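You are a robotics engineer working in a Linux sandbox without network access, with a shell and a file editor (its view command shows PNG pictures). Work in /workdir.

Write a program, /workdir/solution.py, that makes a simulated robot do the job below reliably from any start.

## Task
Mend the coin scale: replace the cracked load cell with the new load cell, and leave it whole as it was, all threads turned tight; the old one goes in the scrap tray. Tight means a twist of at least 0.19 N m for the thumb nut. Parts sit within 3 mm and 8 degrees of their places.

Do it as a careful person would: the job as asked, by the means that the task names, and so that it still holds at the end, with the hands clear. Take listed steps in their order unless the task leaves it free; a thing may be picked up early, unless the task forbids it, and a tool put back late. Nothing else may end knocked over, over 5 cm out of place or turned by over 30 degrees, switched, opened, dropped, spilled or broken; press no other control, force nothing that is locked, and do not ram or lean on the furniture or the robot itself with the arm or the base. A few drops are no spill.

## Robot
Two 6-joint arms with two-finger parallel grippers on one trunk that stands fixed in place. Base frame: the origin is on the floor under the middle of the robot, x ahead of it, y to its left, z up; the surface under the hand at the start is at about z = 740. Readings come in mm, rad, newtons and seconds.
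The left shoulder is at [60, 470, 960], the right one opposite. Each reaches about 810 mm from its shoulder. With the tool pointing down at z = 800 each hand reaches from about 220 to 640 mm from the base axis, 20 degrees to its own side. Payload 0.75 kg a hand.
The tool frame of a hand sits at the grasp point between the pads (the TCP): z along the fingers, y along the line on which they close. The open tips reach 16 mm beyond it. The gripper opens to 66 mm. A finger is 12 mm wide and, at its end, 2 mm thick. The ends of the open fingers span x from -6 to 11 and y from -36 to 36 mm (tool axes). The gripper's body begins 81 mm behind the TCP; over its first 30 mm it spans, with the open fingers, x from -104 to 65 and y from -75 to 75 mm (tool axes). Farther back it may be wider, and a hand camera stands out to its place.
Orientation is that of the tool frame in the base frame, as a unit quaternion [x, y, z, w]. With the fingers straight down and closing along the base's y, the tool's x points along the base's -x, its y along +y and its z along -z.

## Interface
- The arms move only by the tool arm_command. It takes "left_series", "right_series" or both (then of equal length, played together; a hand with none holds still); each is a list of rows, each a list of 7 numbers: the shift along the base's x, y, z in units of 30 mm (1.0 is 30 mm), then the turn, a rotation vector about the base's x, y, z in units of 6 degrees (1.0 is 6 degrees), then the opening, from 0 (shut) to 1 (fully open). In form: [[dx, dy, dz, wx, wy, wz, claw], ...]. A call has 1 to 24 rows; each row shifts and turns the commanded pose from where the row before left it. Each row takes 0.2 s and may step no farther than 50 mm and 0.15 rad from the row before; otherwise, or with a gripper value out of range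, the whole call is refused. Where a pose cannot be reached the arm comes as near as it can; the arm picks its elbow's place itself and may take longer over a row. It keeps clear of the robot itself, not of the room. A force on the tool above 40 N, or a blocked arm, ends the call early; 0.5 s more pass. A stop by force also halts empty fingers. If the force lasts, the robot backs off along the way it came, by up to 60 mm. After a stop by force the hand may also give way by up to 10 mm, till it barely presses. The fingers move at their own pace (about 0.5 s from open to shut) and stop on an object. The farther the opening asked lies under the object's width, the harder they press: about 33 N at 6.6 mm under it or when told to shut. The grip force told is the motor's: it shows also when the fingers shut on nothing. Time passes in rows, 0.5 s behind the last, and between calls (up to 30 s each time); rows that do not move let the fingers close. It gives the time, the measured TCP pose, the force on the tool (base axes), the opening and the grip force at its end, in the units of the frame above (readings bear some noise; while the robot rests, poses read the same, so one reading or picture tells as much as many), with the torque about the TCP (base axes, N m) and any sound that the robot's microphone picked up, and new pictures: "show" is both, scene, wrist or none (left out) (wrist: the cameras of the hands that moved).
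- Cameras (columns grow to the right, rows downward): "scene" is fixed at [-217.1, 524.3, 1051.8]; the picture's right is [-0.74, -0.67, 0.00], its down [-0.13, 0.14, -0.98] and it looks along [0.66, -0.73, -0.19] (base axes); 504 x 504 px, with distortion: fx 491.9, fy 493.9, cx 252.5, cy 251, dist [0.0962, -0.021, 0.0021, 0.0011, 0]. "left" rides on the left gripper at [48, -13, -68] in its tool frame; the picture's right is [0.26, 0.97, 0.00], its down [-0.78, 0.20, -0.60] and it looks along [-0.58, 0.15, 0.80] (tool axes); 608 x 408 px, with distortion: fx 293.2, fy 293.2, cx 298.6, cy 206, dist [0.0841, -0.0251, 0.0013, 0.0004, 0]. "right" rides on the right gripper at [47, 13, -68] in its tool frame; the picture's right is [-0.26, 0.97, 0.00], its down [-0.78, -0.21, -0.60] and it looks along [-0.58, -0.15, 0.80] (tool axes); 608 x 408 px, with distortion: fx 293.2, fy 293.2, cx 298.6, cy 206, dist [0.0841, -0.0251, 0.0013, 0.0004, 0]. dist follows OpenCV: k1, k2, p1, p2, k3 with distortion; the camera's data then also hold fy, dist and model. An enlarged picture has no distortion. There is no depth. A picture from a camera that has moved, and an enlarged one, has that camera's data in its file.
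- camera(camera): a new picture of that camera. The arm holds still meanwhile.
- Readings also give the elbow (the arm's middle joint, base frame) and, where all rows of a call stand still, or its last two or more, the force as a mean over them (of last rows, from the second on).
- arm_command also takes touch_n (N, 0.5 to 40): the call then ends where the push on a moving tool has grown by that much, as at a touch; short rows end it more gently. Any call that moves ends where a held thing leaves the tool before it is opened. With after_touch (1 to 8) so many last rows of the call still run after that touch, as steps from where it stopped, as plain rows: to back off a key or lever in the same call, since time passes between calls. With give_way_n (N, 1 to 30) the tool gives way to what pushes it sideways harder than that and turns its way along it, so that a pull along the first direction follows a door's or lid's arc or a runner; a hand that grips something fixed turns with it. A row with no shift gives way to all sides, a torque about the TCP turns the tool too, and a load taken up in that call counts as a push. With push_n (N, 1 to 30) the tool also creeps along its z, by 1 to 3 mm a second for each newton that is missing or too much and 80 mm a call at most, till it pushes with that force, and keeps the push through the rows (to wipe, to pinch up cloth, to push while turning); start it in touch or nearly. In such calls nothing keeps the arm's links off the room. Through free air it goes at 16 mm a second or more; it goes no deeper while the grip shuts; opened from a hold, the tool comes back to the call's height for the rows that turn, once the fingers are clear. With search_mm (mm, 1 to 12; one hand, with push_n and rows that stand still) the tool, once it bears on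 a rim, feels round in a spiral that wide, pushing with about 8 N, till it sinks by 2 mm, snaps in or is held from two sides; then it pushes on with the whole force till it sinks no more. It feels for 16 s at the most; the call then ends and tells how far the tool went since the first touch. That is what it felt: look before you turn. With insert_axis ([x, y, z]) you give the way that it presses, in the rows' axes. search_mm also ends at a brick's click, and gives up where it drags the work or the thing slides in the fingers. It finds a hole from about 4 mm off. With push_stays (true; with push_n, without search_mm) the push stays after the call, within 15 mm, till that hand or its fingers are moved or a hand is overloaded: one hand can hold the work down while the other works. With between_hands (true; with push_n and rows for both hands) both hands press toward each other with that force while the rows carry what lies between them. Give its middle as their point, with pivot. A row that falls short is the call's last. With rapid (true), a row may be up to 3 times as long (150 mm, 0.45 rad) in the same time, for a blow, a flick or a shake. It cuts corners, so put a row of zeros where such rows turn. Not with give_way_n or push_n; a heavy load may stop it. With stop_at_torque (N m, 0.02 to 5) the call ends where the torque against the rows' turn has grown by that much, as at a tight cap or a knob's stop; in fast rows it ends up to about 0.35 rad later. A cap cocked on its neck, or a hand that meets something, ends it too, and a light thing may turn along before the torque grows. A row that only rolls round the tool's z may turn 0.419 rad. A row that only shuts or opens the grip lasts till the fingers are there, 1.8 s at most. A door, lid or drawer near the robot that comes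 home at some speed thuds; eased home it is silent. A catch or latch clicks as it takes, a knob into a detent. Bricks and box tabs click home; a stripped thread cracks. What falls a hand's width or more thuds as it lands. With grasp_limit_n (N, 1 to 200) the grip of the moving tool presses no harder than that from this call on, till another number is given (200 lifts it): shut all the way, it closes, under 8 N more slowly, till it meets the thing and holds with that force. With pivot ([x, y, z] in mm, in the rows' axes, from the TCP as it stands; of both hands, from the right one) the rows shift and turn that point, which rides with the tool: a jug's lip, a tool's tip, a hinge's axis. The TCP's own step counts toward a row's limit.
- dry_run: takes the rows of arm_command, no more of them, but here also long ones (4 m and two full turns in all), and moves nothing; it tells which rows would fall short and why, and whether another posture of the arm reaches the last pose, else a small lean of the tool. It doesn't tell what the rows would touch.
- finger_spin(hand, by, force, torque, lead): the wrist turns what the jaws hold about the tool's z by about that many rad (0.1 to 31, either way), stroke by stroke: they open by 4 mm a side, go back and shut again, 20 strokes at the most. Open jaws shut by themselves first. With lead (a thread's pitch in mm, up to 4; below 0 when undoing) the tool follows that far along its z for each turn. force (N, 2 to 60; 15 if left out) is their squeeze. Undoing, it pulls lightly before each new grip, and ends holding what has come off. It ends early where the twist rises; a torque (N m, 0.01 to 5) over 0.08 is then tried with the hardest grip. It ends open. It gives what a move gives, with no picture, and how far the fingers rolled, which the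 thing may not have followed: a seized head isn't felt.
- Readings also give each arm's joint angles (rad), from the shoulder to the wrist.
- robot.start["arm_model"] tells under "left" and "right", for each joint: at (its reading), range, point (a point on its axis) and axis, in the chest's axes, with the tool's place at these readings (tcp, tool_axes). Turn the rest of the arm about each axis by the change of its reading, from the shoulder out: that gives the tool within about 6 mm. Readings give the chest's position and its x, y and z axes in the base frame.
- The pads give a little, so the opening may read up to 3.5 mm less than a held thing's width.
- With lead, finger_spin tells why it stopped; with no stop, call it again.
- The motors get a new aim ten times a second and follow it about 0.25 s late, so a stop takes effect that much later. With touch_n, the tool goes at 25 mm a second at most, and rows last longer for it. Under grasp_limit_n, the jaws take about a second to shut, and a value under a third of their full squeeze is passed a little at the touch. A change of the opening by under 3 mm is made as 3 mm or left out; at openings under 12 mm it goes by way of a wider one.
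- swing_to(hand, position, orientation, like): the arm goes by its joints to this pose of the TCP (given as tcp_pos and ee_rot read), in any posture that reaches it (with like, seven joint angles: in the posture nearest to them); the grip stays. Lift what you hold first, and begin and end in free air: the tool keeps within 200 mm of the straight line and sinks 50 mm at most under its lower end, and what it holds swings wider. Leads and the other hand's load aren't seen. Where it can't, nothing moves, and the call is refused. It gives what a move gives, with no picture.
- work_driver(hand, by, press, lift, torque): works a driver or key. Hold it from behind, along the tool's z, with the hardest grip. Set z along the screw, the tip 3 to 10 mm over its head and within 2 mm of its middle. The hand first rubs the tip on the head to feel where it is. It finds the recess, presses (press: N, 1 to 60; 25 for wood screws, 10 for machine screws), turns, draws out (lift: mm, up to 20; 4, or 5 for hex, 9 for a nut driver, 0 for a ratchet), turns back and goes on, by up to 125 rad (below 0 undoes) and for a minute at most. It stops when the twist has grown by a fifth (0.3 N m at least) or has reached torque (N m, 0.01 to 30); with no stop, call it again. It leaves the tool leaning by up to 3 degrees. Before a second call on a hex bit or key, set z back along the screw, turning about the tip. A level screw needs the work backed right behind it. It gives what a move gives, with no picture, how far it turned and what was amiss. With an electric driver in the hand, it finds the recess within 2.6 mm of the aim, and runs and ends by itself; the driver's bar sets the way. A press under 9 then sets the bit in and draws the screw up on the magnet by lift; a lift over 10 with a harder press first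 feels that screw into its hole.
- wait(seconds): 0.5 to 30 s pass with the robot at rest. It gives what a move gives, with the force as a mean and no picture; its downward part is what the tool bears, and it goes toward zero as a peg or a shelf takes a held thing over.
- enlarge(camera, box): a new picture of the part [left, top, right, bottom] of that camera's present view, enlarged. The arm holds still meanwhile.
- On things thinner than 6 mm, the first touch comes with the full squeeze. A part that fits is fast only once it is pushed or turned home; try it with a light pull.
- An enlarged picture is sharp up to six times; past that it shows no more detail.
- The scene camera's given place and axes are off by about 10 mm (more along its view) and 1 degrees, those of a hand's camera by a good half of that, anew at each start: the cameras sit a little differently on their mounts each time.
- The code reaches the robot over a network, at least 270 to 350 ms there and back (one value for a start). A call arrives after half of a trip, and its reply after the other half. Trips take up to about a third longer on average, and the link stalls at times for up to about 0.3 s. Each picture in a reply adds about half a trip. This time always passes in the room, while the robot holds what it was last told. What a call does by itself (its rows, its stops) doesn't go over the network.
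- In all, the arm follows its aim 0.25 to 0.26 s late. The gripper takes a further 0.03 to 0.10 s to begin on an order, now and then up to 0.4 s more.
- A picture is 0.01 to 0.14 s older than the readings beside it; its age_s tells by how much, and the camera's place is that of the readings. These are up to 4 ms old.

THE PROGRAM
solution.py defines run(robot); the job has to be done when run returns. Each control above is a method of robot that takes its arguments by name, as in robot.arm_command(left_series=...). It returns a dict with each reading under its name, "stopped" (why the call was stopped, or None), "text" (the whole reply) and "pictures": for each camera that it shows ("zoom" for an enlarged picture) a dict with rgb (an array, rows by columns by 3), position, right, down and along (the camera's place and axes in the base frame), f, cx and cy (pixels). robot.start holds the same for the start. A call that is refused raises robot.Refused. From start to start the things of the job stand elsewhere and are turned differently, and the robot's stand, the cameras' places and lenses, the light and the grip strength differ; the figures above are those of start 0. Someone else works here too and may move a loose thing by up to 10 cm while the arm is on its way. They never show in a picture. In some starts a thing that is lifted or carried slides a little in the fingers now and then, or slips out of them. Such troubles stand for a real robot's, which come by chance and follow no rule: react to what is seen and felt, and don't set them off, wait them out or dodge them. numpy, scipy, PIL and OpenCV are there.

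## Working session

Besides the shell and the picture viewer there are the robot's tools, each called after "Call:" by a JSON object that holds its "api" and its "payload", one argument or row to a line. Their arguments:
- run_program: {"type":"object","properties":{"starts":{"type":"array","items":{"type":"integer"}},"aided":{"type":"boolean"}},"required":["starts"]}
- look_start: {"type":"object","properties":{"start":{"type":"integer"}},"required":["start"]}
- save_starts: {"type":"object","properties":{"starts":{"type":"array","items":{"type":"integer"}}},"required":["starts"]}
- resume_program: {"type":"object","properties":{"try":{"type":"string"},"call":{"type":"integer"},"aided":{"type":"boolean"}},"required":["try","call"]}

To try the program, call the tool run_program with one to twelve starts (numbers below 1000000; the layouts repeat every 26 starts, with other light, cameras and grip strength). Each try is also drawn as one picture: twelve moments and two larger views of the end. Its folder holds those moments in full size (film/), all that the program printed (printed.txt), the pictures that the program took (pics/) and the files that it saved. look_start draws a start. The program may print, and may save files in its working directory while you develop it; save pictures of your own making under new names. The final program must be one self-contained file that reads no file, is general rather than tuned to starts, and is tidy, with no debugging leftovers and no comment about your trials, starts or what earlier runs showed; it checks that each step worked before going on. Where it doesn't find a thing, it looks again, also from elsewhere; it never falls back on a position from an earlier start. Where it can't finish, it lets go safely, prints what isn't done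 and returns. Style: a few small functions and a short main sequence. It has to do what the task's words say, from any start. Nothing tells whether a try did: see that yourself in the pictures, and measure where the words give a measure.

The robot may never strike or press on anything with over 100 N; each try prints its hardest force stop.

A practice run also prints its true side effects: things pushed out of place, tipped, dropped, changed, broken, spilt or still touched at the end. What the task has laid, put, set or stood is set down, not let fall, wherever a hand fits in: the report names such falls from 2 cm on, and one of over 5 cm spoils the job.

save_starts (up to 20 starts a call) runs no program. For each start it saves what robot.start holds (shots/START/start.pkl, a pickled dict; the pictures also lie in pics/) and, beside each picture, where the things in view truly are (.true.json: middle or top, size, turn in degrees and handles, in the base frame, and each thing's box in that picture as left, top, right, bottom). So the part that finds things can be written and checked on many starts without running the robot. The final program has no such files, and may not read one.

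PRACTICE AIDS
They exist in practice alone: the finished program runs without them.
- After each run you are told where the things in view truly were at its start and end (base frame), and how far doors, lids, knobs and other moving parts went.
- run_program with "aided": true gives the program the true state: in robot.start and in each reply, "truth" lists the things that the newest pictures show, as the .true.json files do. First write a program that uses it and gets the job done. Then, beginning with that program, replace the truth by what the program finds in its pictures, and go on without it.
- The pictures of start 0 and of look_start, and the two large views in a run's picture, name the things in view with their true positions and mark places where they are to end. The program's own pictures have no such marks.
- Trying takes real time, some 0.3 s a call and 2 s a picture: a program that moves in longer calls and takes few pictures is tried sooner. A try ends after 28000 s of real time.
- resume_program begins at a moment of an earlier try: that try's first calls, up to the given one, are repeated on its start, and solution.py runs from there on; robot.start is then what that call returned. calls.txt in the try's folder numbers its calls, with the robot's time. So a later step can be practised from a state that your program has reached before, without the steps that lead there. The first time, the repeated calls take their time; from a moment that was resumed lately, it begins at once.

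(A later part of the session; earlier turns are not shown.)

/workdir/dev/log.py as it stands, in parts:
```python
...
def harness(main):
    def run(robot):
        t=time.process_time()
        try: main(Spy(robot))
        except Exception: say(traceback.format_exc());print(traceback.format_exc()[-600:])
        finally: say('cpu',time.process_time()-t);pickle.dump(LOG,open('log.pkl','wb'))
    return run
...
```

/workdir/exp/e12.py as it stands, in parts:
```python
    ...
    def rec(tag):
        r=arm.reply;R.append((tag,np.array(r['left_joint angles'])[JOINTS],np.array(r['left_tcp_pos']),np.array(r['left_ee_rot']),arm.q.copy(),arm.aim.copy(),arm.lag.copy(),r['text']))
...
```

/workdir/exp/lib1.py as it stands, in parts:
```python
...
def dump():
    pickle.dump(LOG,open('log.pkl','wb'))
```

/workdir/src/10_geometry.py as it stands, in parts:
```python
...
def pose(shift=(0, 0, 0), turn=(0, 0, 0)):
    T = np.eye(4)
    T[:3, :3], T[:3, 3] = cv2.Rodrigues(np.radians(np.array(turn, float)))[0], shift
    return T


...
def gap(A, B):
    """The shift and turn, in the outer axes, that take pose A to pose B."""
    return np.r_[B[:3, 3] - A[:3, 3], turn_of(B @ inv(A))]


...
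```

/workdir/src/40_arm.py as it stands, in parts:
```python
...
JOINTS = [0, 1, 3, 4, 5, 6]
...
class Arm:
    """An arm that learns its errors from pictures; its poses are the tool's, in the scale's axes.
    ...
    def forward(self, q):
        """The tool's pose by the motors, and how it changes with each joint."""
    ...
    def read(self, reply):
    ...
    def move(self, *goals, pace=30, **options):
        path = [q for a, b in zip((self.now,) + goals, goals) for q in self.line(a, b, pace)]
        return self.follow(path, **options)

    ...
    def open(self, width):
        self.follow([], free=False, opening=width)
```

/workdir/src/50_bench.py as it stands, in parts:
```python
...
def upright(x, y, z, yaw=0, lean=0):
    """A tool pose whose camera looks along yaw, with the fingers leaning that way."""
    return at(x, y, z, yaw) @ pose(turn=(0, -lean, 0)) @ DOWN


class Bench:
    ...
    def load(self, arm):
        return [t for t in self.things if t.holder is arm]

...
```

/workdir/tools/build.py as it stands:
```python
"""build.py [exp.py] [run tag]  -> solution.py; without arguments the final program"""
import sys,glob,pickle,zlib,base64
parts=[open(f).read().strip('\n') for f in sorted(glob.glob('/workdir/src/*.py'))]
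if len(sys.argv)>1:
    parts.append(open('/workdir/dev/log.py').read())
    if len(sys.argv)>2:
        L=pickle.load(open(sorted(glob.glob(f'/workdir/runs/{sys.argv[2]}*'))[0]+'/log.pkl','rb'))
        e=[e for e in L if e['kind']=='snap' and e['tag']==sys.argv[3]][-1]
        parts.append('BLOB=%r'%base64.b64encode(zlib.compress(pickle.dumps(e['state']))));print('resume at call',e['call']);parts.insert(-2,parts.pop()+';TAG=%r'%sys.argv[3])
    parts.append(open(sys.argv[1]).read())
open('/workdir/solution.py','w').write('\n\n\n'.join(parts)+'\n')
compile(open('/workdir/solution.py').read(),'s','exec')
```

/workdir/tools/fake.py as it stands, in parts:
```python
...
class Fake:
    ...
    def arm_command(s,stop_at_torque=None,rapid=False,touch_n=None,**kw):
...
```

```bash
cd /workdir; cat > tmp/a5.py <<'E'
exec(open('/workdir/tools/dev.py').read())
np.set_printoptions(formatter={'float':lambda v:'%6.1f'%v})
R,S=pickle.load(open(sorted(glob.glob('/workdir/runs/*_start44/rec.pkl'))[-1],'rb'))
class Rb: start=S
arm=Arm(Rb,'left')
for tag,j,p,quat,q,aim,lag,text in R:
    told=pose(p,Rotation.from_quat(quat).as_rotvec(True))
    print('%-6s'%tag,'j',j*1000,'q-j',(q-j)*1000,'FK(j)->told',gap(arm.forward(j)[0],told)*[1,1,1,10,10,10])
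print(R[5][-1])
E
python3 tmp/a5.py
```

```text
a      j [ 785.0   98.0 1656.0    0.0 1389.0  264.0] q-j [  -0.4    0.5    0.1   -0.5    1.6   -0.1] FK(j)->told [  -0.1    0.4   -0.2    1.1    0.7    0.1]
b      j [ 799.0  733.0  880.0    0.0 1531.0   94.0] q-j [  -0.0    0.8   -1.2    1.0    0.7    1.8] FK(j)->told [  -0.1   -0.2   -0.1   -0.3    0.5    1.1]
c      j [ 789.0 1007.0  469.0    0.0 1672.0   94.0] q-j [  -0.7    0.4    0.6    0.8   -0.2   -0.6] FK(j)->told [   0.1    0.2   -0.4   -0.0    0.7    0.0]
zero   j [ 789.0 1009.0  464.0    0.0 1674.0   94.0] q-j [  -0.6   -0.4    1.9   -0.0   -1.5   -2.5] FK(j)->told [   0.3    0.3   -0.3   -0.0   -0.0   -1.1]
zero   j [ 789.0 1011.0  463.0    0.0 1674.0   94.0] q-j [  -0.8   -1.4    0.6   -0.0   -0.2   -2.6] FK(j)->told [   0.3    0.3    0.6   -0.4   -0.4   -1.1]
zero   j [ 789.0 1011.0  463.0    0.0 1674.0   93.0] q-j [  -0.6    1.2   -4.4   -0.0    2.2   -1.5] FK(j)->told [   0.4    0.1    0.6   -0.4   -0.4   -0.5]
zero   j [ 789.0 1011.0  463.0    0.0 1674.0   93.0] q-j [  -0.8    2.0   -6.1   -0.0    3.1   -1.6] FK(j)->told [   0.5    0.1    0.6   -0.4   -0.4   -0.5]
zero   j [ 789.0 1011.0  461.0    0.0 1674.0   93.0] q-j [  -0.8    3.8   -7.6   -0.0    4.8   -1.6] FK(j)->told [   0.4    0.2    0.0    0.4    0.4   -0.5]
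zero   j [ 789.0 1011.0  461.0    0.0 1674.0   93.0] q-j [  -0.9    4.7   -9.3   -0.0    5.6   -1.7] FK(j)->told [   0.5    0.2    0.0    0.4    0.4   -0.5]
roll   j [ 789.0 1019.0  438.0   -9.0 1688.0  394.0] q-j [  -1.4    2.1   -2.2    1.5    0.4   -0.6] FK(j)->told [   0.5    0.3   -0.5   -0.5    0.7    0.4]
roll   j [ 789.0 1021.0  459.0   -7.0 1669.0   99.0] q-j [  -0.4    2.2   -4.2   -1.1    1.6    0.2] FK(j)->told [   0.5    0.2   -0.0    0.3   -0.6    0.4]
roll   j [ 789.0 1021.0  454.0  -12.0 1674.0  400.0] q-j [  -1.8    5.2   -9.1    0.6    5.2   -3.3] FK(j)->told [   0.8    0.5   -0.3    0.3    0.8   -0.9]
roll   j [ 789.0 1021.0  454.0   -3.0 1679.0  101.0] q-j [  -1.2    1.3   -2.9   -0.7    0.7    0.3] FK(j)->told [   0.8    0.4    0.1   -0.1   -0.6    0.9]
roll   j [ 789.0 1021.0  452.0  -12.0 1679.0  396.0] q-j [  -0.9   -2.7    5.6   -1.0   -3.5    1.5] FK(j)->told [   0.5    0.6   -0.1    0.2   -0.7    1.4]
roll   j [ 789.0 1021.0  452.0   -3.0 1676.0   96.0] q-j [  -0.9    4.2   -8.5   -0.7    4.0   -0.7] FK(j)->told [   0.7    0.2    0.1    0.1   -0.4    0.2]
roll   j [ 789.0 1021.0  457.0  -12.0 1677.0  396.0] q-j [  -0.8    1.2   -2.2    0.7    3.5   -0.3] FK(j)->told [  -0.0    0.5   -0.0    0.7    1.3    0.3]
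roll   j [ 789.0 1021.0  473.0   -3.0 1663.0   96.0] q-j [  -0.8    3.1   -5.3   -0.8    2.8   -0.5] FK(j)->told [   0.6    0.3   -0.2    0.6   -0.1    0.2]
grip   j [ 789.0 1021.0  478.0   -3.0 1656.0   94.0] q-j [  -0.3    2.0   -4.1   -0.8    4.7    0.1] FK(j)->told [  -0.0    0.5    0.1    1.4    0.7    0.3]
grip   j [ 789.0 1021.0  478.0   -3.0 1655.0   94.0] q-j [  -0.6   -3.2    5.5   -0.7   -3.1   -0.2] FK(j)->told [   0.3    0.4    0.3   -0.0   -0.6    0.3]
grip   j [ 789.0 1019.0  476.0   -3.0 1669.0   94.0] q-j [  -1.2    0.7    0.0   -0.1   -0.9   -0.7] FK(j)->told [   0.6    0.4   -0.4   -0.0   -0.1    0.3]
grip   j [ 789.0 1019.0  478.0   -3.0 1655.0   94.0] q-j [  -1.7   -1.2    3.7    1.1   -2.2   -1.1] FK(j)->told [   0.5    0.6   -0.4   -0.3    0.6    0.3]
grip   j [ 789.0 1019.0  476.0   -3.0 1669.0   94.0] q-j [  -0.9   -0.4    0.6   -0.1   -0.3   -1.1] FK(j)->told [   0.4    0.4    0.1   -0.0   -0.1   -0.1]
grip   j [ 789.0 1019.0  475.0   -3.0 1669.0   94.0] q-j [  -0.6   -2.8    5.2   -0.9   -3.3   -0.2] FK(j)->told [   0.4    0.4    0.1    0.0   -0.7    0.3]
tiny   j [ 789.0 1018.0  473.0   -3.0 1672.0   94.0] q-j [  -1.2    3.7   -7.8   -0.1    5.0   -1.4] FK(j)->told [   0.6    0.4    0.2    0.4    0.3   -0.1]
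tiny   j [ 787.0 1018.0  459.0   -3.0 1677.0   94.0] q-j [   1.5    7.1  -14.7   -1.7    9.4   -0.3] FK(j)->told [  -0.3   -0.5    0.2    1.4    0.0   -0.9]
tiny   j [ 787.0 1018.0  459.0   -3.0 1674.0   94.0] q-j [   0.5    1.1   -1.7    0.2    0.0    0.8] FK(j)->told [  -0.1   -0.4   -0.2   -0.3   -0.1    0.2]
tiny   j [ 787.0 1018.0  459.0   -3.0 1674.0   94.0] q-j [   0.5    1.1   -1.7    0.2    0.0    0.8] FK(j)->told [  -0.1   -0.4   -0.2   -0.3   -0.1    0.2]
tiny   j [ 787.0 1018.0  459.0   -3.0 1674.0   94.0] q-j [   0.4    0.2    0.1    0.2   -0.8    0.7] FK(j)->told [  -0.1   -0.3   -0.2   -0.3   -0.1    0.2]
tiny   j [ 787.0 1018.0  459.0   -3.0 1670.0   94.0] q-j [   0.4    5.3   -9.1    0.2    7.3    0.7] FK(j)->told [  -0.3   -0.0   -0.4    1.3    1.5    0.2]
updown j [ 787.0 1077.0  244.0   -3.0 1822.0   94.0] q-j [   0.5   -1.6    4.3   -0.7   -1.5    0.2] FK(j)->told [  -0.3    0.0   -0.3    0.7    0.2   -0.1]
updown j [ 787.0 1042.0  436.0   -3.0 1684.0   94.0] q-j [   0.9   -3.5    7.8   -1.0   -4.2   -0.8] FK(j)->told [  -0.4   -0.1   -0.3    0.4   -0.3   -0.9]
updown j [ 787.0 1079.0  239.0   -3.0 1826.0   94.0] q-j [   0.9    5.2  -11.1   -0.7    6.1    0.5] FK(j)->told [  -0.3   -0.3    0.2    0.3   -0.2   -0.1]
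updown j [ 787.0 1047.0  429.0   -3.0 1686.0   94.0] q-j [   0.7    1.4    0.5   -0.1    0.1    1.0] FK(j)->told [  -0.4   -0.1   -0.9    0.8    0.7    0.2]
updown j [ 787.0 1084.0  232.0   -3.0 1829.0   94.0] q-j [   1.1   -4.1    7.3   -0.7   -4.0    0.8] FK(j)->told [  -0.3   -0.4    0.3   -0.1   -0.6   -0.1]
updown j [ 787.0 1051.0  426.0   -3.0 1686.0   94.0] q-j [   0.3    2.4   -6.4   -0.1    4.9    0.6] FK(j)->told [  -0.2   -0.1    0.5    0.4    0.3    0.2]
updown j [ 787.0 1086.0  229.0   -3.0 1829.0   94.0] q-j [   0.8  -11.3   21.8   -1.5  -12.1    0.3] FK(j)->told [  -0.1   -0.2    0.3   -0.0   -1.3   -0.1]
updown j [ 787.0 1047.0  429.0   -3.0 1684.0   94.0] q-j [   0.3    3.0   -4.8   -1.0    3.9   -1.4] FK(j)->told [  -0.1    0.1   -0.3    1.2    0.5   -0.9]
updown j [ 787.0 1070.0  283.0   -3.0 1796.0   93.0] q-j [   0.3   -2.2    4.2   -0.7   -2.3   -1.5] FK(j)->told [  -0.0   -0.0    0.1    0.2   -0.4   -0.9]
updown j [ 787.0 1038.0  447.0   -3.0 1677.0   89.0] q-j [   0.1    3.9   -5.7   -0.2    3.8    1.0] FK(j)->told [  -0.0   -0.0   -0.6    0.8    0.7    0.5]
updown j [ 787.0 1084.0  248.0   -3.0 1812.0   89.0] q-j [   0.4   -3.6    6.9   -1.5   -4.8    0.5] FK(j)->told [   0.2   -0.1    0.1   -0.1   -1.3    0.3]
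updown j [ 787.0 1023.0  494.0   -3.0 1646.0   89.0] q-j [   0.6   -1.2    1.3   -1.0   -1.0    1.6] FK(j)->told [  -0.1   -0.2    0.3    0.0   -0.8    0.5]
inout  j [ 787.0  789.0  930.0   -3.0 1438.0   89.0] q-j [   0.4   -0.2    0.6   -0.9    0.2    0.2] FK(j)->told [  -0.1    0.1   -0.1    0.6   -0.1   -0.2]
inout  j [ 787.0  977.0  536.0   -3.0 1632.0   89.0] q-j [  -0.3    1.6   -1.5    0.3    1.0    0.7] FK(j)->told [   0.1    0.1   -0.4    0.3    0.5    0.6]
inout  j [ 787.0  791.0  929.0   -3.0 1440.0   89.0] q-j [   0.6   -1.4    0.7   -0.9   -1.7    0.5] FK(j)->told [   0.1   -0.3    0.5   -0.6   -1.3   -0.2]
inout  j [ 787.0  986.0  525.0   -3.0 1635.0   89.0] q-j [   0.2    0.3   -1.6    0.3    1.3    1.2] FK(j)->told [  -0.1   -0.1    0.3   -0.1    0.1    0.6]
inout  j [ 787.0  794.0  923.0   -3.0 1442.0   89.0] q-j [   0.5   -1.3    1.0   -0.9   -1.1    0.3] FK(j)->told [  -0.0   -0.1    0.4   -0.2   -0.9   -0.2]
inout  j [ 787.0  988.0  518.0   -3.0 1639.0   89.0] q-j [   0.4   -1.2    1.8   -0.5   -1.4    1.3] FK(j)->told [  -0.1   -0.1    0.2   -0.1   -0.5    0.6]
inout  j [ 787.0  796.0  918.0   -3.0 1445.0   89.0] q-j [  -0.1    0.3   -1.7   -0.1    1.8   -0.4] FK(j)->told [   0.1    0.0    0.3    0.2    0.1   -0.2]
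inout  j [ 787.0  990.0  513.0   -3.0 1642.0   89.0] q-j [  -0.0   -0.2    0.5    0.3    0.6    0.9] FK(j)->told [  -0.2    0.1   -0.1    0.3    0.5    0.5]
inout  j [ 787.0  792.0  925.0   -3.0 1440.0   89.0] q-j [  -0.2    2.2   -3.2   -0.1    3.4   -0.5] FK(j)->told [   0.0    0.1   -0.3    1.0    1.0   -0.2]
inout  j [ 787.0  983.0  527.0   -3.0 1635.0   89.0] q-j [   0.1    1.6   -2.6    0.3    2.0    1.1] FK(j)->told [  -0.1   -0.1   -0.2    0.3    0.5    0.6]
inout  j [ 787.0  792.0  923.0   -3.0 1442.0   89.0] q-j [   0.1   -0.6    2.1   -0.9   -0.9    1.8] FK(j)->told [  -0.1    0.3   -0.3    0.6   -0.1    0.9]
inout  j [ 787.0  986.0  520.0   -3.0 1641.0   89.0] q-j [   0.1    0.6   -2.6    0.3    1.0    1.1] FK(j)->told [   0.1   -0.2    0.4   -0.5   -0.3    0.5]
wait   j [ 787.0  988.0  513.0   -3.0 1639.0   89.0] q-j [  -0.3    3.4   -5.2    0.4    3.3    0.7] FK(j)->told [   0.1    0.0   -0.4    0.5    0.8    0.5]
wait   j [ 787.0  988.0  513.0   -3.0 1639.0   89.0] q-j [  -0.3    3.3   -4.2    0.4    2.5    0.7] FK(j)->told [   0.1    0.0   -0.6    0.5    0.8    0.5]
wait   j [ 787.0  990.0  513.0   -3.0 1639.0   89.0] q-j [  -0.3    1.1   -3.3    0.4    1.7    0.7] FK(j)->told [   0.2   -0.1    0.3   -0.4   -0.0    0.5]
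clock: 8.9
left_tcp_pos: [471.3, 56.2, 898.7]
left_ee_rot: [0.341, 0.94, 0.001, -0.002]
left_contact_force: [-7.5, 7.7, -1.3]
left_mean force: [-7.71, 7.47, -0.92]
left_moment: [-0.04, -0.04, 0.06]
left_gripper_width: 66.0
left_grasp_force: 0.1
left_joint angles: [0.789, 1.011, 0.0, 0.463, 0.0, 1.674, 0.093]
left_elbow: [261.1, 266.7, 1069.0]
right_tcp_pos: [327.9, -131.2, 1009.2]
right_ee_rot: [-0.003, 1.0, -0.009, -0.004]
right_contact_force: [1.9, 1.1, 0.5]
right_mean force: [1.31, 0.95, 0.28]
right_moment: [-0.02, 0.04, 0.08]
right_gripper_width: 66.0
right_grasp_force: 0.0
right_joint angles: [0.904, 0.269, 0.0, 1.384, -0.003, 1.508, 0.897]
right_elbow: [144.9, -362.0, 1233.0]
left joints allow a turn about the tool's z of: [3.142, -2.967]
chest position: [-0.1, 0.0, 959.9]
chest axes: [[1.0, 0.0, 0.0], [0.0, 1.0, 0.0], [0.0, 0.0, 1.0]]
```

```bash
cd /workdir; cat > exp/e12.py <<'E'
def main(robot):
    arm=Arm(robot,'left');R=[]
    def rec(tag):
        r=arm.reply;R.append((tag,np.array(r['left_joint angles'])[JOINTS],np.array(r['left_tcp_pos']),np.array(r['left_ee_rot']),arm.q.copy(),arm.aim.copy(),arm.lag.copy(),r['text'],arm.force))
    def raw(rows,tag,**k):
        arm.read(robot.arm_command(left_series=rows,**k));rec(tag)
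    arm.move(upright(330,200,1000,-30));rec('a')
    arm.move(upright(440,80,930,-40));rec('b')
    for k in range(2):
        arm.move(upright(440+26*k,80-22*k,900,-40));rec('c')
        for i in range(20): raw([[0,0,0,0,0,0,0.8+0.2*(-1)**i]],'grip')
        for i in range(10): raw([[0,0,0,0,0,0.001*(-1)**i,0.6]],'tiny')
        for i in range(30): raw([[-0.2,0.2,0,0,0,0,0.6]]*2+[[0.2,-0.2,0,0,0,0,0.6]]*2,'inout')
    pickle.dump((R,{k:v for k,v in robot.start.items() if k!='pictures'}),open('rec.pkl','wb'))
run=harness(main)
E
python3 tools/build.py exp/e12.py
```

```text
(no output)
```

Call:
{"api": "run_program", "payload": {
  "starts": [44]
}}

```text
start 44: the program ran to its end; ended at 176 s after 124 calls; force stops 0; side effects: none; picture: runs/023_start44/film.png
truly, at the start (base frame, mm): new load cell middle [323.0, 197.0, 771.0], turned -69.0 degrees; clamp plate middle [458.0, 52.0, 803.0], turned -90.0 degrees; scoop carrier middle [458.0, -45.0, 809.0], turned -90.0 degrees; coin scoop middle [458.0, -45.0, 825.0], turned -90.0 degrees; thumb nut middle [430.0, 52.0, 814.0], turned -90.0 degrees; thumb nut middle [486.0, 52.0, 814.0], turned -90.0 degrees; cracked load cell middle [458.0, 7.0, 793.0], turned -90.0 degrees; scrap top [343.0, -270.0, 753.0], turned -90.0 degrees; scrap tray middle [343.0, -270.0, 764.0], turned -90.0 degrees; repair job board middle [413.0, -20.0, 747.0], turned -90.0 degrees; coin scale base middle [458.0, -20.0, 783.0], turned -90.0 degrees; leaflet middle [724.0, 98.0, 873.0], turned -88.0 degrees
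truly, at the end (base frame, mm): new load cell middle [323.0, 197.0, 771.0], turned -69.0 degrees; clamp plate middle [458.0, 52.0, 803.0], turned -90.0 degrees; scoop carrier middle [458.0, -45.0, 809.0], turned -90.0 degrees; coin scoop middle [458.0, -45.0, 825.0], turned -90.0 degrees; thumb nut middle [430.0, 52.0, 814.0], turned -90.0 degrees; thumb nut middle [486.0, 52.0, 814.0], turned -90.0 degrees; cracked load cell middle [458.0, 7.0, 793.0], turned -90.0 degrees; scrap top [343.0, -270.0, 753.0], turned -90.0 degrees; coin scale base middle [458.0, -20.0, 783.0], turned -90.0 degrees; repair job board middle [413.0, -20.0, 747.0], turned -90.0 degrees; leaflet middle [724.0, 98.0, 873.0], turned -88.0 degrees; scrap tray middle [343.0, -270.0, 764.0], turned -90.0 degrees; goods board middle [571.0, 275.0, 554.0], turned -90.0 degrees
```

```bash
cd /workdir; cat > tmp/a5.py <<'E'
exec(open('/workdir/tools/dev.py').read())
np.set_printoptions(formatter={'float':lambda v:'%5.1f'%v})
R,S=pickle.load(open(sorted(glob.glob('/workdir/runs/*_start44/rec.pkl'))[-1],'rb'))
class Rb: start=S
arm=Arm(Rb,'left')
for tag,j,p,quat,q,aim,lag,text,F in R:
    told=pose(p,Rotation.from_quat(quat).as_rotvec(True))
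    print('%-5s'%tag,' '.join('%5d'%round(v) for v in (j-aim)*1000),'cart',gap(arm.forward(aim)[0],told)*[1,1,1,10,10,10],'F',F)
E
python3 tmp/a5.py
```

```text
a        -4    33     2    -1    -1     6 cart [  2.3   0.6 -12.3  12.6  13.0   6.2] F [  4.7  -5.0   0.1]
b        -3    18     8     0     6     8 cart [ -0.6   3.8 -12.2  12.6  12.4   7.0] F [ -7.2   7.5  -2.1]
c         4    17    -6     0     4     2 cart [ -1.5  -0.8  -7.7   7.1   6.2  -0.1] F [  1.1  -0.1   2.0]
grip      4    17    -2     0     0     2 cart [ -1.5  -0.8  -9.1   7.1   6.2  -0.1] F [  0.5  -1.5   2.4]
grip      4    17     3     0    -7     2 cart [ -1.8  -0.5 -10.8   7.1   6.2  -0.1] F [  2.1  -2.5   1.0]
grip      2    17     5     0    -7     2 cart [ -1.9  -0.2 -11.3   7.1   6.2  -0.1] F [  1.0  -1.5   1.6]
grip      2    17     5     0    -7     2 cart [ -1.6  -0.3 -11.6   7.5   7.3  -0.1] F [  0.8  -2.1   1.3]
grip      2    19     6     0    -5     2 cart [ -1.7  -0.1 -11.9   7.5   7.3  -0.1] F [ -0.3   0.7   0.7]
grip      2    19     6     0    -5     2 cart [ -1.7   0.1 -12.1   7.9   8.4   0.3] F [  0.1   0.2   1.6]
grip      2    19     6     0    -5     2 cart [ -1.9   0.1 -12.3   7.9   8.4   0.3] F [  0.4  -0.6   0.5]
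grip      2    19     6     0    -2     2 cart [ -2.5   0.9 -12.5  10.5   8.7  -0.1] F [ -4.1   4.2  -0.2]
grip      2    19     6     0     2     2 cart [ -2.9   1.4 -12.5  11.2  10.8   0.3] F [ -4.3   3.7   0.7]
grip      2    19     6     0    -3     2 cart [ -2.1   0.6 -12.7   9.4   9.1  -0.1] F [ -0.1  -0.4   0.8]
grip      2    19     6     0     0     1 cart [ -2.6   1.2 -12.8  11.2  10.8  -0.1] F [ -4.8   4.4   0.2]
grip      2    20     6     0    -2     1 cart [ -2.2   0.8 -12.9  10.5   8.7  -0.1] F [ -1.3  -0.1   0.4]
grip      2    20     5     0     4     1 cart [ -2.9   1.7 -12.5  12.7  11.5   0.3] F [ -5.4   4.9  -0.2]
grip      2    20     5     0     2     1 cart [ -2.4   1.3 -12.6  11.2  10.8  -0.1] F [ -1.4   0.3   0.2]
grip      2    20     5     0    -2     1 cart [ -2.0   0.8 -12.9  10.9   9.8  -0.1] F [ -0.6   0.6   0.8]
grip      2    20     6     0    -9     1 cart [ -1.6   0.4 -13.5   7.9   8.4   0.3] F [  2.9  -3.6   1.4]
grip      2    20     8     0    -2     1 cart [ -2.3   1.3 -13.6  11.2  10.8  -0.1] F [ -3.9   3.3  -0.3]
grip      2    20     6     0    -2     1 cart [ -2.3   1.4 -13.7  11.2  10.8  -0.1] F [ -1.2   1.2   0.4]
grip      2    20     6     0    -2     1 cart [ -2.2   1.4 -13.7  11.2  10.8  -0.1] F [ -1.4   1.4   0.1]
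grip      2    20     6     0    -2     1 cart [ -2.2   1.4 -13.8  11.2  10.8  -0.1] F [ -1.5   2.0   0.0]
tiny      2    20     6     0    -2     1 cart [ -2.0   1.2 -13.8  11.2  10.8  -0.1] F [  0.1  -0.6   1.3]
tiny      2    20     6     0    -5     1 cart [ -2.0   1.1 -14.2  10.9   9.8  -0.1] F [  0.2   0.8   0.4]
tiny      2    22     6     0    -5     1 cart [ -2.0   1.1 -14.3  10.9   9.8  -0.1] F [  0.7  -1.4   1.0]
tiny      2    22     8     0    -5     1 cart [ -2.0   1.2 -14.3  10.9   9.8  -0.1] F [  0.2  -0.3  -0.1]
tiny      2    22     8     0    -5     1 cart [ -2.2   1.4 -14.5  11.2  10.8  -0.1] F [  4.0  -2.9   0.7]
tiny      1    22    10     0    -5     1 cart [ -2.3   1.6 -14.6  11.2  10.8  -0.1] F [  3.9  -4.1   1.2]
tiny      1    22    10     0    -5     1 cart [ -2.4   1.6 -14.8  11.2  10.8  -0.1] F [  2.3  -4.3   0.0]
tiny      1    20    10     0    -5     1 cart [ -2.4   1.7 -14.9  11.2  10.8  -0.1] F [  1.4  -1.2  -1.2]
tiny      1    20    10     0    -5     1 cart [ -2.4   1.8 -14.9  11.2  10.8  -0.1] F [  0.9  -1.1  -0.7]
tiny      1    20    10     0    -3     1 cart [ -2.6   2.1 -15.1  12.7  11.5  -0.1] F [ -3.1   3.0  -1.4]
inout     1     8    26     0    -7     1 cart [ -3.9   3.4 -12.4  11.2  10.8  -0.1] F [ -6.2   6.4  -1.0]
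inout     1    14    19     0    -3     1 cart [ -3.3   2.6 -12.7  11.2  10.8  -0.1] F [ -6.8   5.6  -1.2]
inout     1    12    22     0    -7     1 cart [ -3.6   2.9 -13.1  12.7  11.5  -0.1] F [ -7.3   6.8  -0.8]
inout     1    14    19     0    -5     1 cart [ -3.3   2.7 -13.1  12.7  11.5  -0.1] F [ -7.7   6.6  -0.5]
inout     1    12    24     0    -7     1 cart [ -3.6   3.2 -13.2  12.7  11.5  -0.1] F [ -6.7   6.3  -0.3]
inout     1    14    17     0    -3     1 cart [ -3.3   2.9 -12.1  11.2  10.8  -0.1] F [ -6.4   6.3   0.1]
inout     1    17    13     0    -3     1 cart [ -2.6   2.6 -13.1  12.7  11.5  -0.1] F [ -6.8   6.6  -0.8]
inout     1    10    24     0    -7     1 cart [ -3.8   3.5 -12.7  11.2  10.8  -0.1] F [ -5.9   6.6  -0.9]
inout     1     5    36     0   -12     1 cart [ -4.6   4.4 -13.4  12.7  11.5  -0.1] F [ -6.6   6.6  -0.4]
inout     1     7    27     0    -7     1 cart [ -4.3   3.9 -12.1  12.7  11.5  -0.1] F [ -7.5   6.9   0.3]
inout     1     7    31     0   -10     1 cart [ -4.3   4.2 -13.4  12.7  11.5  -0.1] F [ -7.1   6.5  -0.2]
inout     1    10    22     0    -7     1 cart [ -3.4   3.4 -12.8  12.7  11.5  -0.1] F [ -7.3   6.0  -1.2]
inout     1    10    22     0    -5     1 cart [ -3.4   3.4 -12.3  11.2  10.8  -0.1] F [ -6.4   7.7  -0.7]
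inout     1    12    20     0    -5     1 cart [ -3.1   3.2 -12.8  11.2  10.8  -0.1] F [ -7.0   7.3  -1.0]
inout     1    12    20     0    -5     1 cart [ -3.2   3.3 -12.9  11.2  10.8  -0.1] F [ -6.6   6.8  -1.0]
inout     1    12    20     0    -5     1 cart [ -3.1   3.3 -12.8  11.2  10.8  -0.1] F [ -6.2   6.6  -0.9]
inout     1    12    20     0    -5     1 cart [ -3.1   3.3 -12.9  11.2  10.8  -0.1] F [ -5.9   6.1  -0.7]
inout     1    12    22     0    -7     1 cart [ -3.3   3.5 -13.2  12.7  11.5  -0.1] F [ -7.5   5.7  -1.3]
inout     1    10    22     0    -5     1 cart [ -3.4   3.8 -12.3  11.2  10.8  -0.1] F [ -7.0   6.5  -0.8]
inout     1     8    26     0    -7     1 cart [ -3.7   4.1 -12.2  11.2  10.8  -0.1] F [ -6.3   7.6  -0.4]
inout     1    10    22     0    -7     1 cart [ -3.4   3.7 -12.9  11.2  10.8  -0.1] F [ -5.2   7.2  -0.6]
inout     1    14    19     0    -3     1 cart [ -3.0   3.3 -12.7  11.2  10.8  -0.1] F [ -7.7   6.8  -1.1]
inout     1    10    20     0    -3     1 cart [ -3.1   3.7 -12.0  11.2  10.8  -0.1] F [ -7.0   6.9  -0.2]
inout     1    14    20     0    -7     1 cart [ -3.2   3.5 -13.8  12.7  11.5  -0.1] F [ -6.8   6.4  -1.1]
inout     1    10    22     0    -7     1 cart [ -3.2   3.7 -12.9  12.7  11.5  -0.1] F [ -6.9   6.7  -1.3]
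inout     1    10    24     0    -7     1 cart [ -3.3   3.8 -12.6  11.2  10.8  -0.1] F [ -6.9   6.7  -1.3]
inout     1     8    24     0    -7     1 cart [ -3.6   3.9 -12.1  11.2  10.8  -0.1] F [ -6.4   7.1  -0.3]
inout     1     8    26     0    -7     1 cart [ -3.7   4.0 -12.0  11.2  10.8  -0.1] F [ -7.6   7.1  -0.4]
inout     1    10    27     0    -9     1 cart [ -3.6   4.0 -13.4  12.7  11.5  -0.1] F [ -6.3   6.8  -1.0]
inout     1     8    31     0   -10     1 cart [ -3.8   4.2 -13.6  12.7  11.5  -0.1] F [ -6.4   6.3  -1.6]
c         5    18     7    -3     7    -6 cart [ -4.3   0.9 -12.8  13.6  12.2  -6.1] F [ -9.2   8.5  -0.8]
grip      5    20     2    -3     9    -6 cart [ -4.0   0.7 -12.4  13.6  12.2  -6.1] F [ -8.3   8.0  -0.7]
grip      5    21     0    -3    10    -6 cart [ -3.9   0.7 -12.7  13.6  12.2  -6.1] F [ -8.9   9.7  -1.8]
grip      4    23    -1    -3    10    -6 cart [ -3.5   0.7 -13.0  13.6  12.2  -6.1] F [ -8.4   9.1  -1.4]
grip      4    25    -8    -3    16    -6 cart [ -3.4   0.8 -12.2  13.6  12.2  -5.0] F [ -8.4   9.4  -1.5]
grip      4    27   -12    -3    19    -6 cart [ -3.4   0.8 -12.4  13.6  12.2  -5.0] F [ -9.4   9.2  -1.7]
grip      4    27     4    -3    -2    -4 cart [ -2.3  -0.2 -16.8  11.8  10.5  -5.0] F [  5.2  -5.7   1.4]
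grip      4    27    -1    -3     9    -4 cart [ -3.3   1.0 -15.5  15.1  12.9  -5.0] F [ -6.9   7.0  -1.5]
grip      4    27     0    -3     0    -4 cart [ -2.4  -0.2 -16.4  11.8  10.5  -5.0] F [  5.5  -5.4   1.7]
grip      4    27     0    -3     7    -4 cart [ -3.2   0.7 -15.9  15.1  12.9  -5.0] F [ -6.4   7.6  -1.8]
grip      4    27     0    -3     2    -4 cart [ -2.5   0.0 -16.1  13.2  11.2  -5.0] F [  4.8  -4.5   0.4]
grip      4    27     0    -3     9    -4 cart [ -3.4   1.2 -16.0  15.5  14.0  -5.0] F [ -7.2   7.7  -1.5]
grip      4    27     0    -3     3    -4 cart [ -2.4   0.3 -15.9  13.2  11.2  -5.0] F [  3.0  -4.6   0.5]
grip      4    27    -1    -3    10    -4 cart [ -3.4   1.3 -15.5  15.5  14.0  -5.0] F [ -7.9   6.3  -1.3]
grip      4    27    -1    -3     9    -4 cart [ -3.1   1.1 -15.4  15.1  12.9  -5.0] F [ -6.0   6.1  -0.2]
grip      4    28     0    -3     0    -6 cart [ -1.9   0.1 -16.3  12.8  10.1  -5.0] F [  4.8  -5.8   0.8]
grip      4    27     0    -3     7    -6 cart [ -2.8   1.2 -16.1  15.1  12.9  -5.0] F [ -7.4   6.3  -1.4]
grip      2    28     0    -3     2    -6 cart [ -2.0   0.2 -16.0  13.2  11.2  -5.0] F [  3.3  -3.2   0.9]
grip      2    28    -1    -3     9    -6 cart [ -2.9   1.5 -16.1  15.5  14.0  -5.0] F [ -7.9   6.8  -2.5]
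grip      2    28    -1    -3     3    -6 cart [ -2.1   0.6 -15.8  13.2  11.2  -5.0] F [  3.4  -4.0   1.7]
grip      2    28    -1    -3    10    -6 cart [ -3.1   1.6 -15.6  15.5  14.0  -5.0] F [ -7.6   7.1  -1.4]
tiny      2    28    -1    -3    10    -6 cart [ -3.0   1.6 -15.5  15.5  14.0  -5.0] F [ -7.2   7.1  -0.8]
tiny      2    28    -3    -3     9    -6 cart [ -2.6   1.2 -15.4  13.6  12.2  -5.0] F [ -2.2   2.3   0.0]
tiny      2    28    -3    -3     9    -6 cart [ -2.6   1.2 -15.4  13.6  12.2  -5.0] F [ -5.5   4.8  -0.3]
tiny      2    28    -3    -3     9    -6 cart [ -2.5   1.1 -15.5  15.1  13.0  -3.5] F [ -4.6   3.9  -2.0]
tiny      2    28    -3    -3     9    -6 cart [ -2.5   1.1 -15.5  15.1  13.0  -3.5] F [ -4.5   3.6  -0.1]
tiny      2    28    -5    -3     9    -6 cart [ -2.4   1.1 -15.4  15.1  13.0  -3.5] F [ -3.7   3.9  -0.3]
tiny      2    28    -5    -3     7    -6 cart [ -2.1   0.8 -15.4  13.6  12.3  -3.5] F [  1.8  -2.2   1.4]
tiny      2    28    -5    -3     7    -6 cart [ -2.1   0.9 -15.5  13.6  12.3  -3.5] F [  2.9  -3.6   2.0]
tiny      2    28    -3    -3     7    -6 cart [ -2.2   0.9 -15.6  13.6  12.3  -3.5] F [  2.4  -2.4   0.9]
tiny      2    28    -3    -3     7    -6 cart [ -2.2   1.0 -15.7  13.6  12.3  -3.5] F [  2.1  -2.7   0.9]
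inout     2    14    16    -3     2    -6 cart [ -3.1   2.0 -13.1  13.6  12.3  -3.5] F [-10.5   8.6  -2.1]
inout     2     7    32    -3    -7    -6 cart [ -3.7   2.9 -13.9  15.1  13.0  -3.5] F [ -8.6   7.4  -1.3]
inout     2    18     9    -3     3    -6 cart [ -2.8   2.1 -14.0  13.6  12.3  -3.5] F [ -9.1   8.7  -1.5]
inout     2    28   -14    -3    16    -6 cart [ -1.8   1.1 -12.8  13.6  12.3  -3.5] F [ -9.5   8.2  -1.3]
inout     2    28   -10    -3    14    -6 cart [ -1.9   1.2 -13.1  13.6  12.3  -3.5] F [ -8.3   8.6  -1.2]
inout     2    13    18    -3     0    -6 cart [ -2.9   2.4 -13.1  13.6  12.3  -3.5] F [ -8.9  10.1  -2.2]
inout     2    13    18    -3     2    -6 cart [ -3.1   2.6 -12.7  15.1  13.0  -3.5] F [ -7.9   8.4  -2.3]
inout     2    18    11    -3     3    -6 cart [ -2.6   2.2 -13.6  13.6  12.3  -3.5] F [ -8.7   8.9  -1.5]
inout     2     7    30    -3    -5    -6 cart [ -3.6   3.0 -13.5  15.1  13.0  -3.5] F [-10.0   8.3  -1.3]
inout     2    11    25    -3    -4    -6 cart [ -3.0   2.5 -14.0  15.1  13.0  -3.5] F [ -9.3   7.9  -1.7]
inout     2    20     9    -3     3    -6 cart [ -2.3   2.0 -14.7  15.1  13.0  -3.5] F [ -9.1   8.9  -0.9]
inout     2    21     5    -3     5    -6 cart [ -2.4   2.0 -14.1  13.6  12.3  -3.5] F [ -9.0   8.5  -1.4]
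inout     2    20     7    -3     5    -6 cart [ -2.5   2.2 -13.7  13.6  12.3  -3.5] F [ -7.9   8.5  -1.3]
inout     2    11    23    -3    -4    -6 cart [ -3.0   2.8 -13.7  13.6  12.3  -3.5] F [ -9.2   8.9  -1.9]
inout     0    13    23    -3    -2    -6 cart [ -3.1   2.9 -13.9  15.1  13.0  -3.5] F [ -9.4   7.7  -2.1]
inout     0    13    23    -3    -2    -6 cart [ -3.0   2.9 -13.8  15.1  13.0  -3.5] F [ -7.9   8.3  -0.8]
inout     0    18    12    -3     3    -6 cart [ -2.5   2.4 -13.7  13.6  12.3  -3.5] F [ -9.0   8.4  -0.8]
inout     0    13    23    -3    -4    -6 cart [ -2.8   2.9 -14.8  15.1  13.0  -3.5] F [ -8.6   8.3  -1.3]
inout     0    16    14    -3     2    -6 cart [ -2.5   2.6 -14.4  15.1  13.0  -3.5] F [ -8.3   8.5  -2.0]
inout     0    16    14    -3     2    -6 cart [ -2.4   2.6 -13.4  13.6  12.3  -3.5] F [ -8.9   8.8  -1.7]
inout     0    18     9    -3     5    -6 cart [ -2.2   2.5 -13.0  13.6  12.3  -3.5] F [ -9.1   8.9  -0.9]
inout     0    14    16    -3     2    -6 cart [ -2.6   2.8 -13.6  15.1  13.0  -3.5] F [ -9.4   9.4  -1.2]
inout     0     6    35    -3    -9    -6 cart [ -3.6   3.4 -13.8  15.1  13.0  -3.5] F [ -8.8   8.9  -1.1]
inout     0    16    16    -3     0    -6 cart [ -2.5   2.6 -14.2  15.1  13.0  -3.5] F [ -9.3   7.7  -1.4]
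inout     0    14    19    -3     0    -6 cart [ -2.7   2.8 -14.1  15.1  13.0  -3.5] F [ -8.2   8.9  -1.9]
inout     0     9    26    -3    -4    -8 cart [ -3.3   3.2 -13.3  15.1  13.0  -3.5] F [ -8.5   9.0  -1.0]
inout     0    11    25    -3    -4    -8 cart [ -3.1   3.0 -14.2  15.1  13.0  -3.5] F [ -8.7   8.5  -1.6]
inout     0     7    33    -3    -9    -8 cart [ -3.3   3.3 -14.8  15.1  13.0  -3.5] F [ -8.8   8.0  -1.5]
inout     0    13    25    -3    -5    -8 cart [ -3.0   3.0 -14.4  15.1  13.0  -3.5] F [ -8.4   8.6  -1.0]
inout     0    14    19    -3    -2    -8 cart [ -2.8   2.8 -14.1  15.1  13.0  -3.5] F [ -8.0   9.4  -1.7]
```

```bash
cd /workdir; python3 tmp/a3.py | cut -c1-230; grep -n "TROUBLE\|DONE" runs/020_start40/log.txt | cut -c1-150
```

```text
40 l  42 c [ -0.6  -1.6  -3.3  -0.1   0.3  -0.0] droop [ -0.3   0.9] fric [ -0.0  -0.1  -0.4   0.6  -0.7   0.8] raw [  3.7   8.0  17.6   5.4  11.7   7.1] res [  1.5   6.5  12.7   2.7   8.0   2.8] e<.7 31 [  7.0  14.3]
40 r  46 c [ -0.9  -0.2  -1.8   0.3   0.4  -0.2] droop [ -0.1  -0.5] fric [  0.1   0.1  -0.7   0.7   2.0   0.1] raw [  5.8   7.2  14.4   7.2  12.3   9.6] res [  3.5   5.0  10.0   3.0   7.9   5.0] e<.7 3 [  6.6  13.5]
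41 r  16 c [  1.4   0.7  -2.0   0.1   0.2   0.2] droop [ -0.6   1.1] fric [ -0.1  -0.6   0.2   0.5   0.4   0.3] raw [  3.3   5.6  10.9   3.2   7.7   6.6] res [  2.1   2.8   4.3   2.9   2.6   2.9] e<.7 2 
42 l  49 c [  0.3  -0.4  -5.4   0.0   0.2   0.1] droop [ -0.5   1.7] fric [  0.0   0.3   1.4   0.9   5.5   1.0] raw [  2.6  11.8  23.9   5.3  14.6   6.2] res [  2.0   8.4  16.4   2.8  10.8   3.5] e<.7 37 [  8.8  17.4]
42 r  14 c [  0.3  -0.5  -0.4   0.0   0.2  -0.0] droop [  0.1  -0.5] fric [ -0.0   0.2   0.1   0.2   1.1   0.5] raw [  3.3   5.4   6.3   4.9   4.8   5.6] res [  3.0   3.8   4.6   3.2   4.6   2.9] e<.7 1 
44 l  13 c [  3.4  -1.4  -6.6  -0.3   0.2   0.1] droop [ -0.7   3.0] fric [ -0.2   0.3   0.8  -0.0   0.1   0.5] raw [  2.0   5.5  11.2   5.0   7.0   2.4] res [  1.1   4.9   9.1   2.1   6.7   2.2] e<.7 12 [  5.1   9.5]
44 r  87 c [  1.4  -0.5  -1.3   0.1   0.1  -0.1] droop [ -0.2   0.2] fric [ -0.1   0.0   0.2   0.1   0.0   0.6] raw [  4.0   3.7   5.2   3.4   5.8   7.8] res [  2.7   2.7   3.9   2.1   3.8   4.1] e<.7 9 [  3.9   7.2]
45 l  78 c [  0.7  -0.3  -2.3  -0.1  -0.0   0.0] droop [ -0.2   0.2] fric [  0.4   0.1   0.6  -0.6  -1.3   0.6] raw [  4.5   3.6   6.0   2.7   7.6   6.3] res [  3.0   3.2   5.1   2.4   4.8   4.8] e<.7 6 [  3.7   7.3]
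45 r 146 c [  0.4   1.5  -0.7   0.1  -0.1   0.1] droop [ -0.1   0.2] fric [ -0.0   0.1   0.4  -0.2   1.1   0.7] raw [  4.6   5.3  10.1   3.1   6.2   8.3] res [  2.2   4.3   7.5   3.3   5.2   5.1] e<.7 21 [  7.5  14.5]
46 l 107 c [ -0.3  -1.3  -3.0  -0.2   0.3   0.5] droop [ -0.1   0.5] fric [ -0.4   0.3   1.0  -1.4   2.0   0.4] raw [  4.6   9.7  17.6   4.5  13.7   7.8] res [  4.0   7.2  13.6   2.5   9.1   5.0] e<.7 31 [ 10.3  19.1]
46 r  39 c [ -1.0  -0.1  -2.5  -0.1   0.0  -0.1] droop [ -0.4   0.4] fric [  0.0  -0.3   0.4  -0.1  -0.0   0.9] raw [  2.7   6.8  14.2   2.1  10.1   6.1] res [  2.6   3.2   4.6   1.9   3.6   3.7] e<.7 0 
48 l  21 c [ -0.3   0.0  -0.6   0.1   0.2   0.2] droop [ -0.2   0.5] fric [ -0.0  -0.1   0.2   0.1   0.2  -0.0] raw [  2.0   6.7   9.4   3.5   7.3   4.4] res [  2.1   3.1   4.6   2.3   3.4   3.0] e<.7 0 
49 l  46 c [ -0.5   0.4  -3.3   0.1  -0.0  -0.1] droop [ -0.3   1.2] fric [  0.1   0.1   0.5   1.0   2.7   0.8] raw [  1.9  14.8  30.3   2.4  18.7   3.6] res [  1.7   8.4  16.3   3.1  10.2   3.7] e<.7 34 [  9.2  17.8]
50 r 129 c [ -0.3   1.1  -2.3  -0.2  -0.0  -0.2] droop [ -0.2   0.2] fric [ -0.0   0.1   0.3  -0.5   1.4   0.7] raw [  3.7   4.2   8.9   3.0   9.6   5.4] res [  2.9   3.7   6.3   2.2   5.1   3.8] e<.7 13 [  6.6  12.8]
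51 l  36 c [ -0.4  -2.1   0.8  -0.1   0.1   0.0] droop [ -0.1   0.5] fric [ -0.2   0.2   0.4   0.9   1.2   0.2] raw [  2.8   7.5  19.3   5.2  12.4   7.1] res [  1.5   4.7   9.4   3.5   6.4   4.5] e<.7 25 [  5.0  10.4]
51 r  98 c [  1.5   0.8  -2.3   0.0  -0.0  -0.2] droop [ -0.2   0.2] fric [  0.1   0.1   0.1  -0.3   2.0   0.5] raw [  3.3   7.1   8.9   3.1   8.2   6.0] res [  2.3   5.1   6.1   2.6   3.8   3.8] e<.7 11 [  8.4  13.6]
74:[53 111s] DONE 1 put_aside coin scoop
95:[69 138s] DONE 2 put_aside scoop carrier
188:[119 244s] DONE 3 unscrew thumb nut
349:[198 435s] DONE 4 unscrew thumb nut
368:[211 458s] DONE 5 put_aside clamp plate
391:[228 491s] DONE 6 scrap cracked load cell
450:[262 542s] DONE 7 refit new load cell
490:[287 578s] DONE 8 refit clamp plate
634:[370 743s] TROUBLE the thumb nut is not in the fingers ['attempt', 'attempt', 'screw_on', 'run_down', 'stroke', 'check_grip', 'lose']
749:[448 954s] TROUBLE the thumb nut is nowhere to be seen ['_run_code', '<module>', 'run', 'run', 'attempt', 'attempt', 'search']
816:[484 1031s] DONE 9 screw_on thumb nut
930:[556 1162s] DONE 10 screw_on thumb nut
1010:[597 1245s] DONE 11 tighten thumb nut
1166:[695 1361s] TROUBLE the scoop carrier did not go onto its seat ['run', 'attempt', 'attempt', 'refit', 'bring', 'seat_on', 'insert']
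1324:[794 1477s] TROUBLE the scoop carrier did not go onto its seat ['run', 'attempt', 'attempt', 'refit', 'bring', 'seat_on', 'insert']
1502:[908 1613s] TROUBLE the scoop carrier did not go onto its seat ['run', 'attempt', 'attempt', 'refit', 'bring', 'seat_on', 'insert']
1649:[1002 1727s] TROUBLE the scoop carrier did not go onto its seat ['run', 'attempt', 'attempt', 'refit', 'bring', 'seat_on', 'insert']
1815:[1109 1858s] TROUBLE the scoop carrier did not go onto its seat ['run', 'attempt', 'attempt', 'refit', 'bring', 'seat_on', 'insert']
1978:[1215 1987s] TROUBLE the scoop carrier did not go onto its seat ['run', 'attempt', 'attempt', 'refit', 'bring', 'seat_on', 'insert']
2128:[1312 2104s] TROUBLE the scoop carrier did not go onto its seat ['run', 'attempt', 'attempt', 'refit', 'bring', 'seat_on', 'insert']
2268:[1398 2212s] TROUBLE the scoop carrier did not go onto its seat ['run', 'attempt', 'attempt', 'refit', 'bring', 'seat_on', 'insert']
2269:[1398 2212s] TROUBLE a step keeps failing ['_run_module_as_main', '_run_code', '<module>', 'run', 'run', 'attempt', 'attempt']
```

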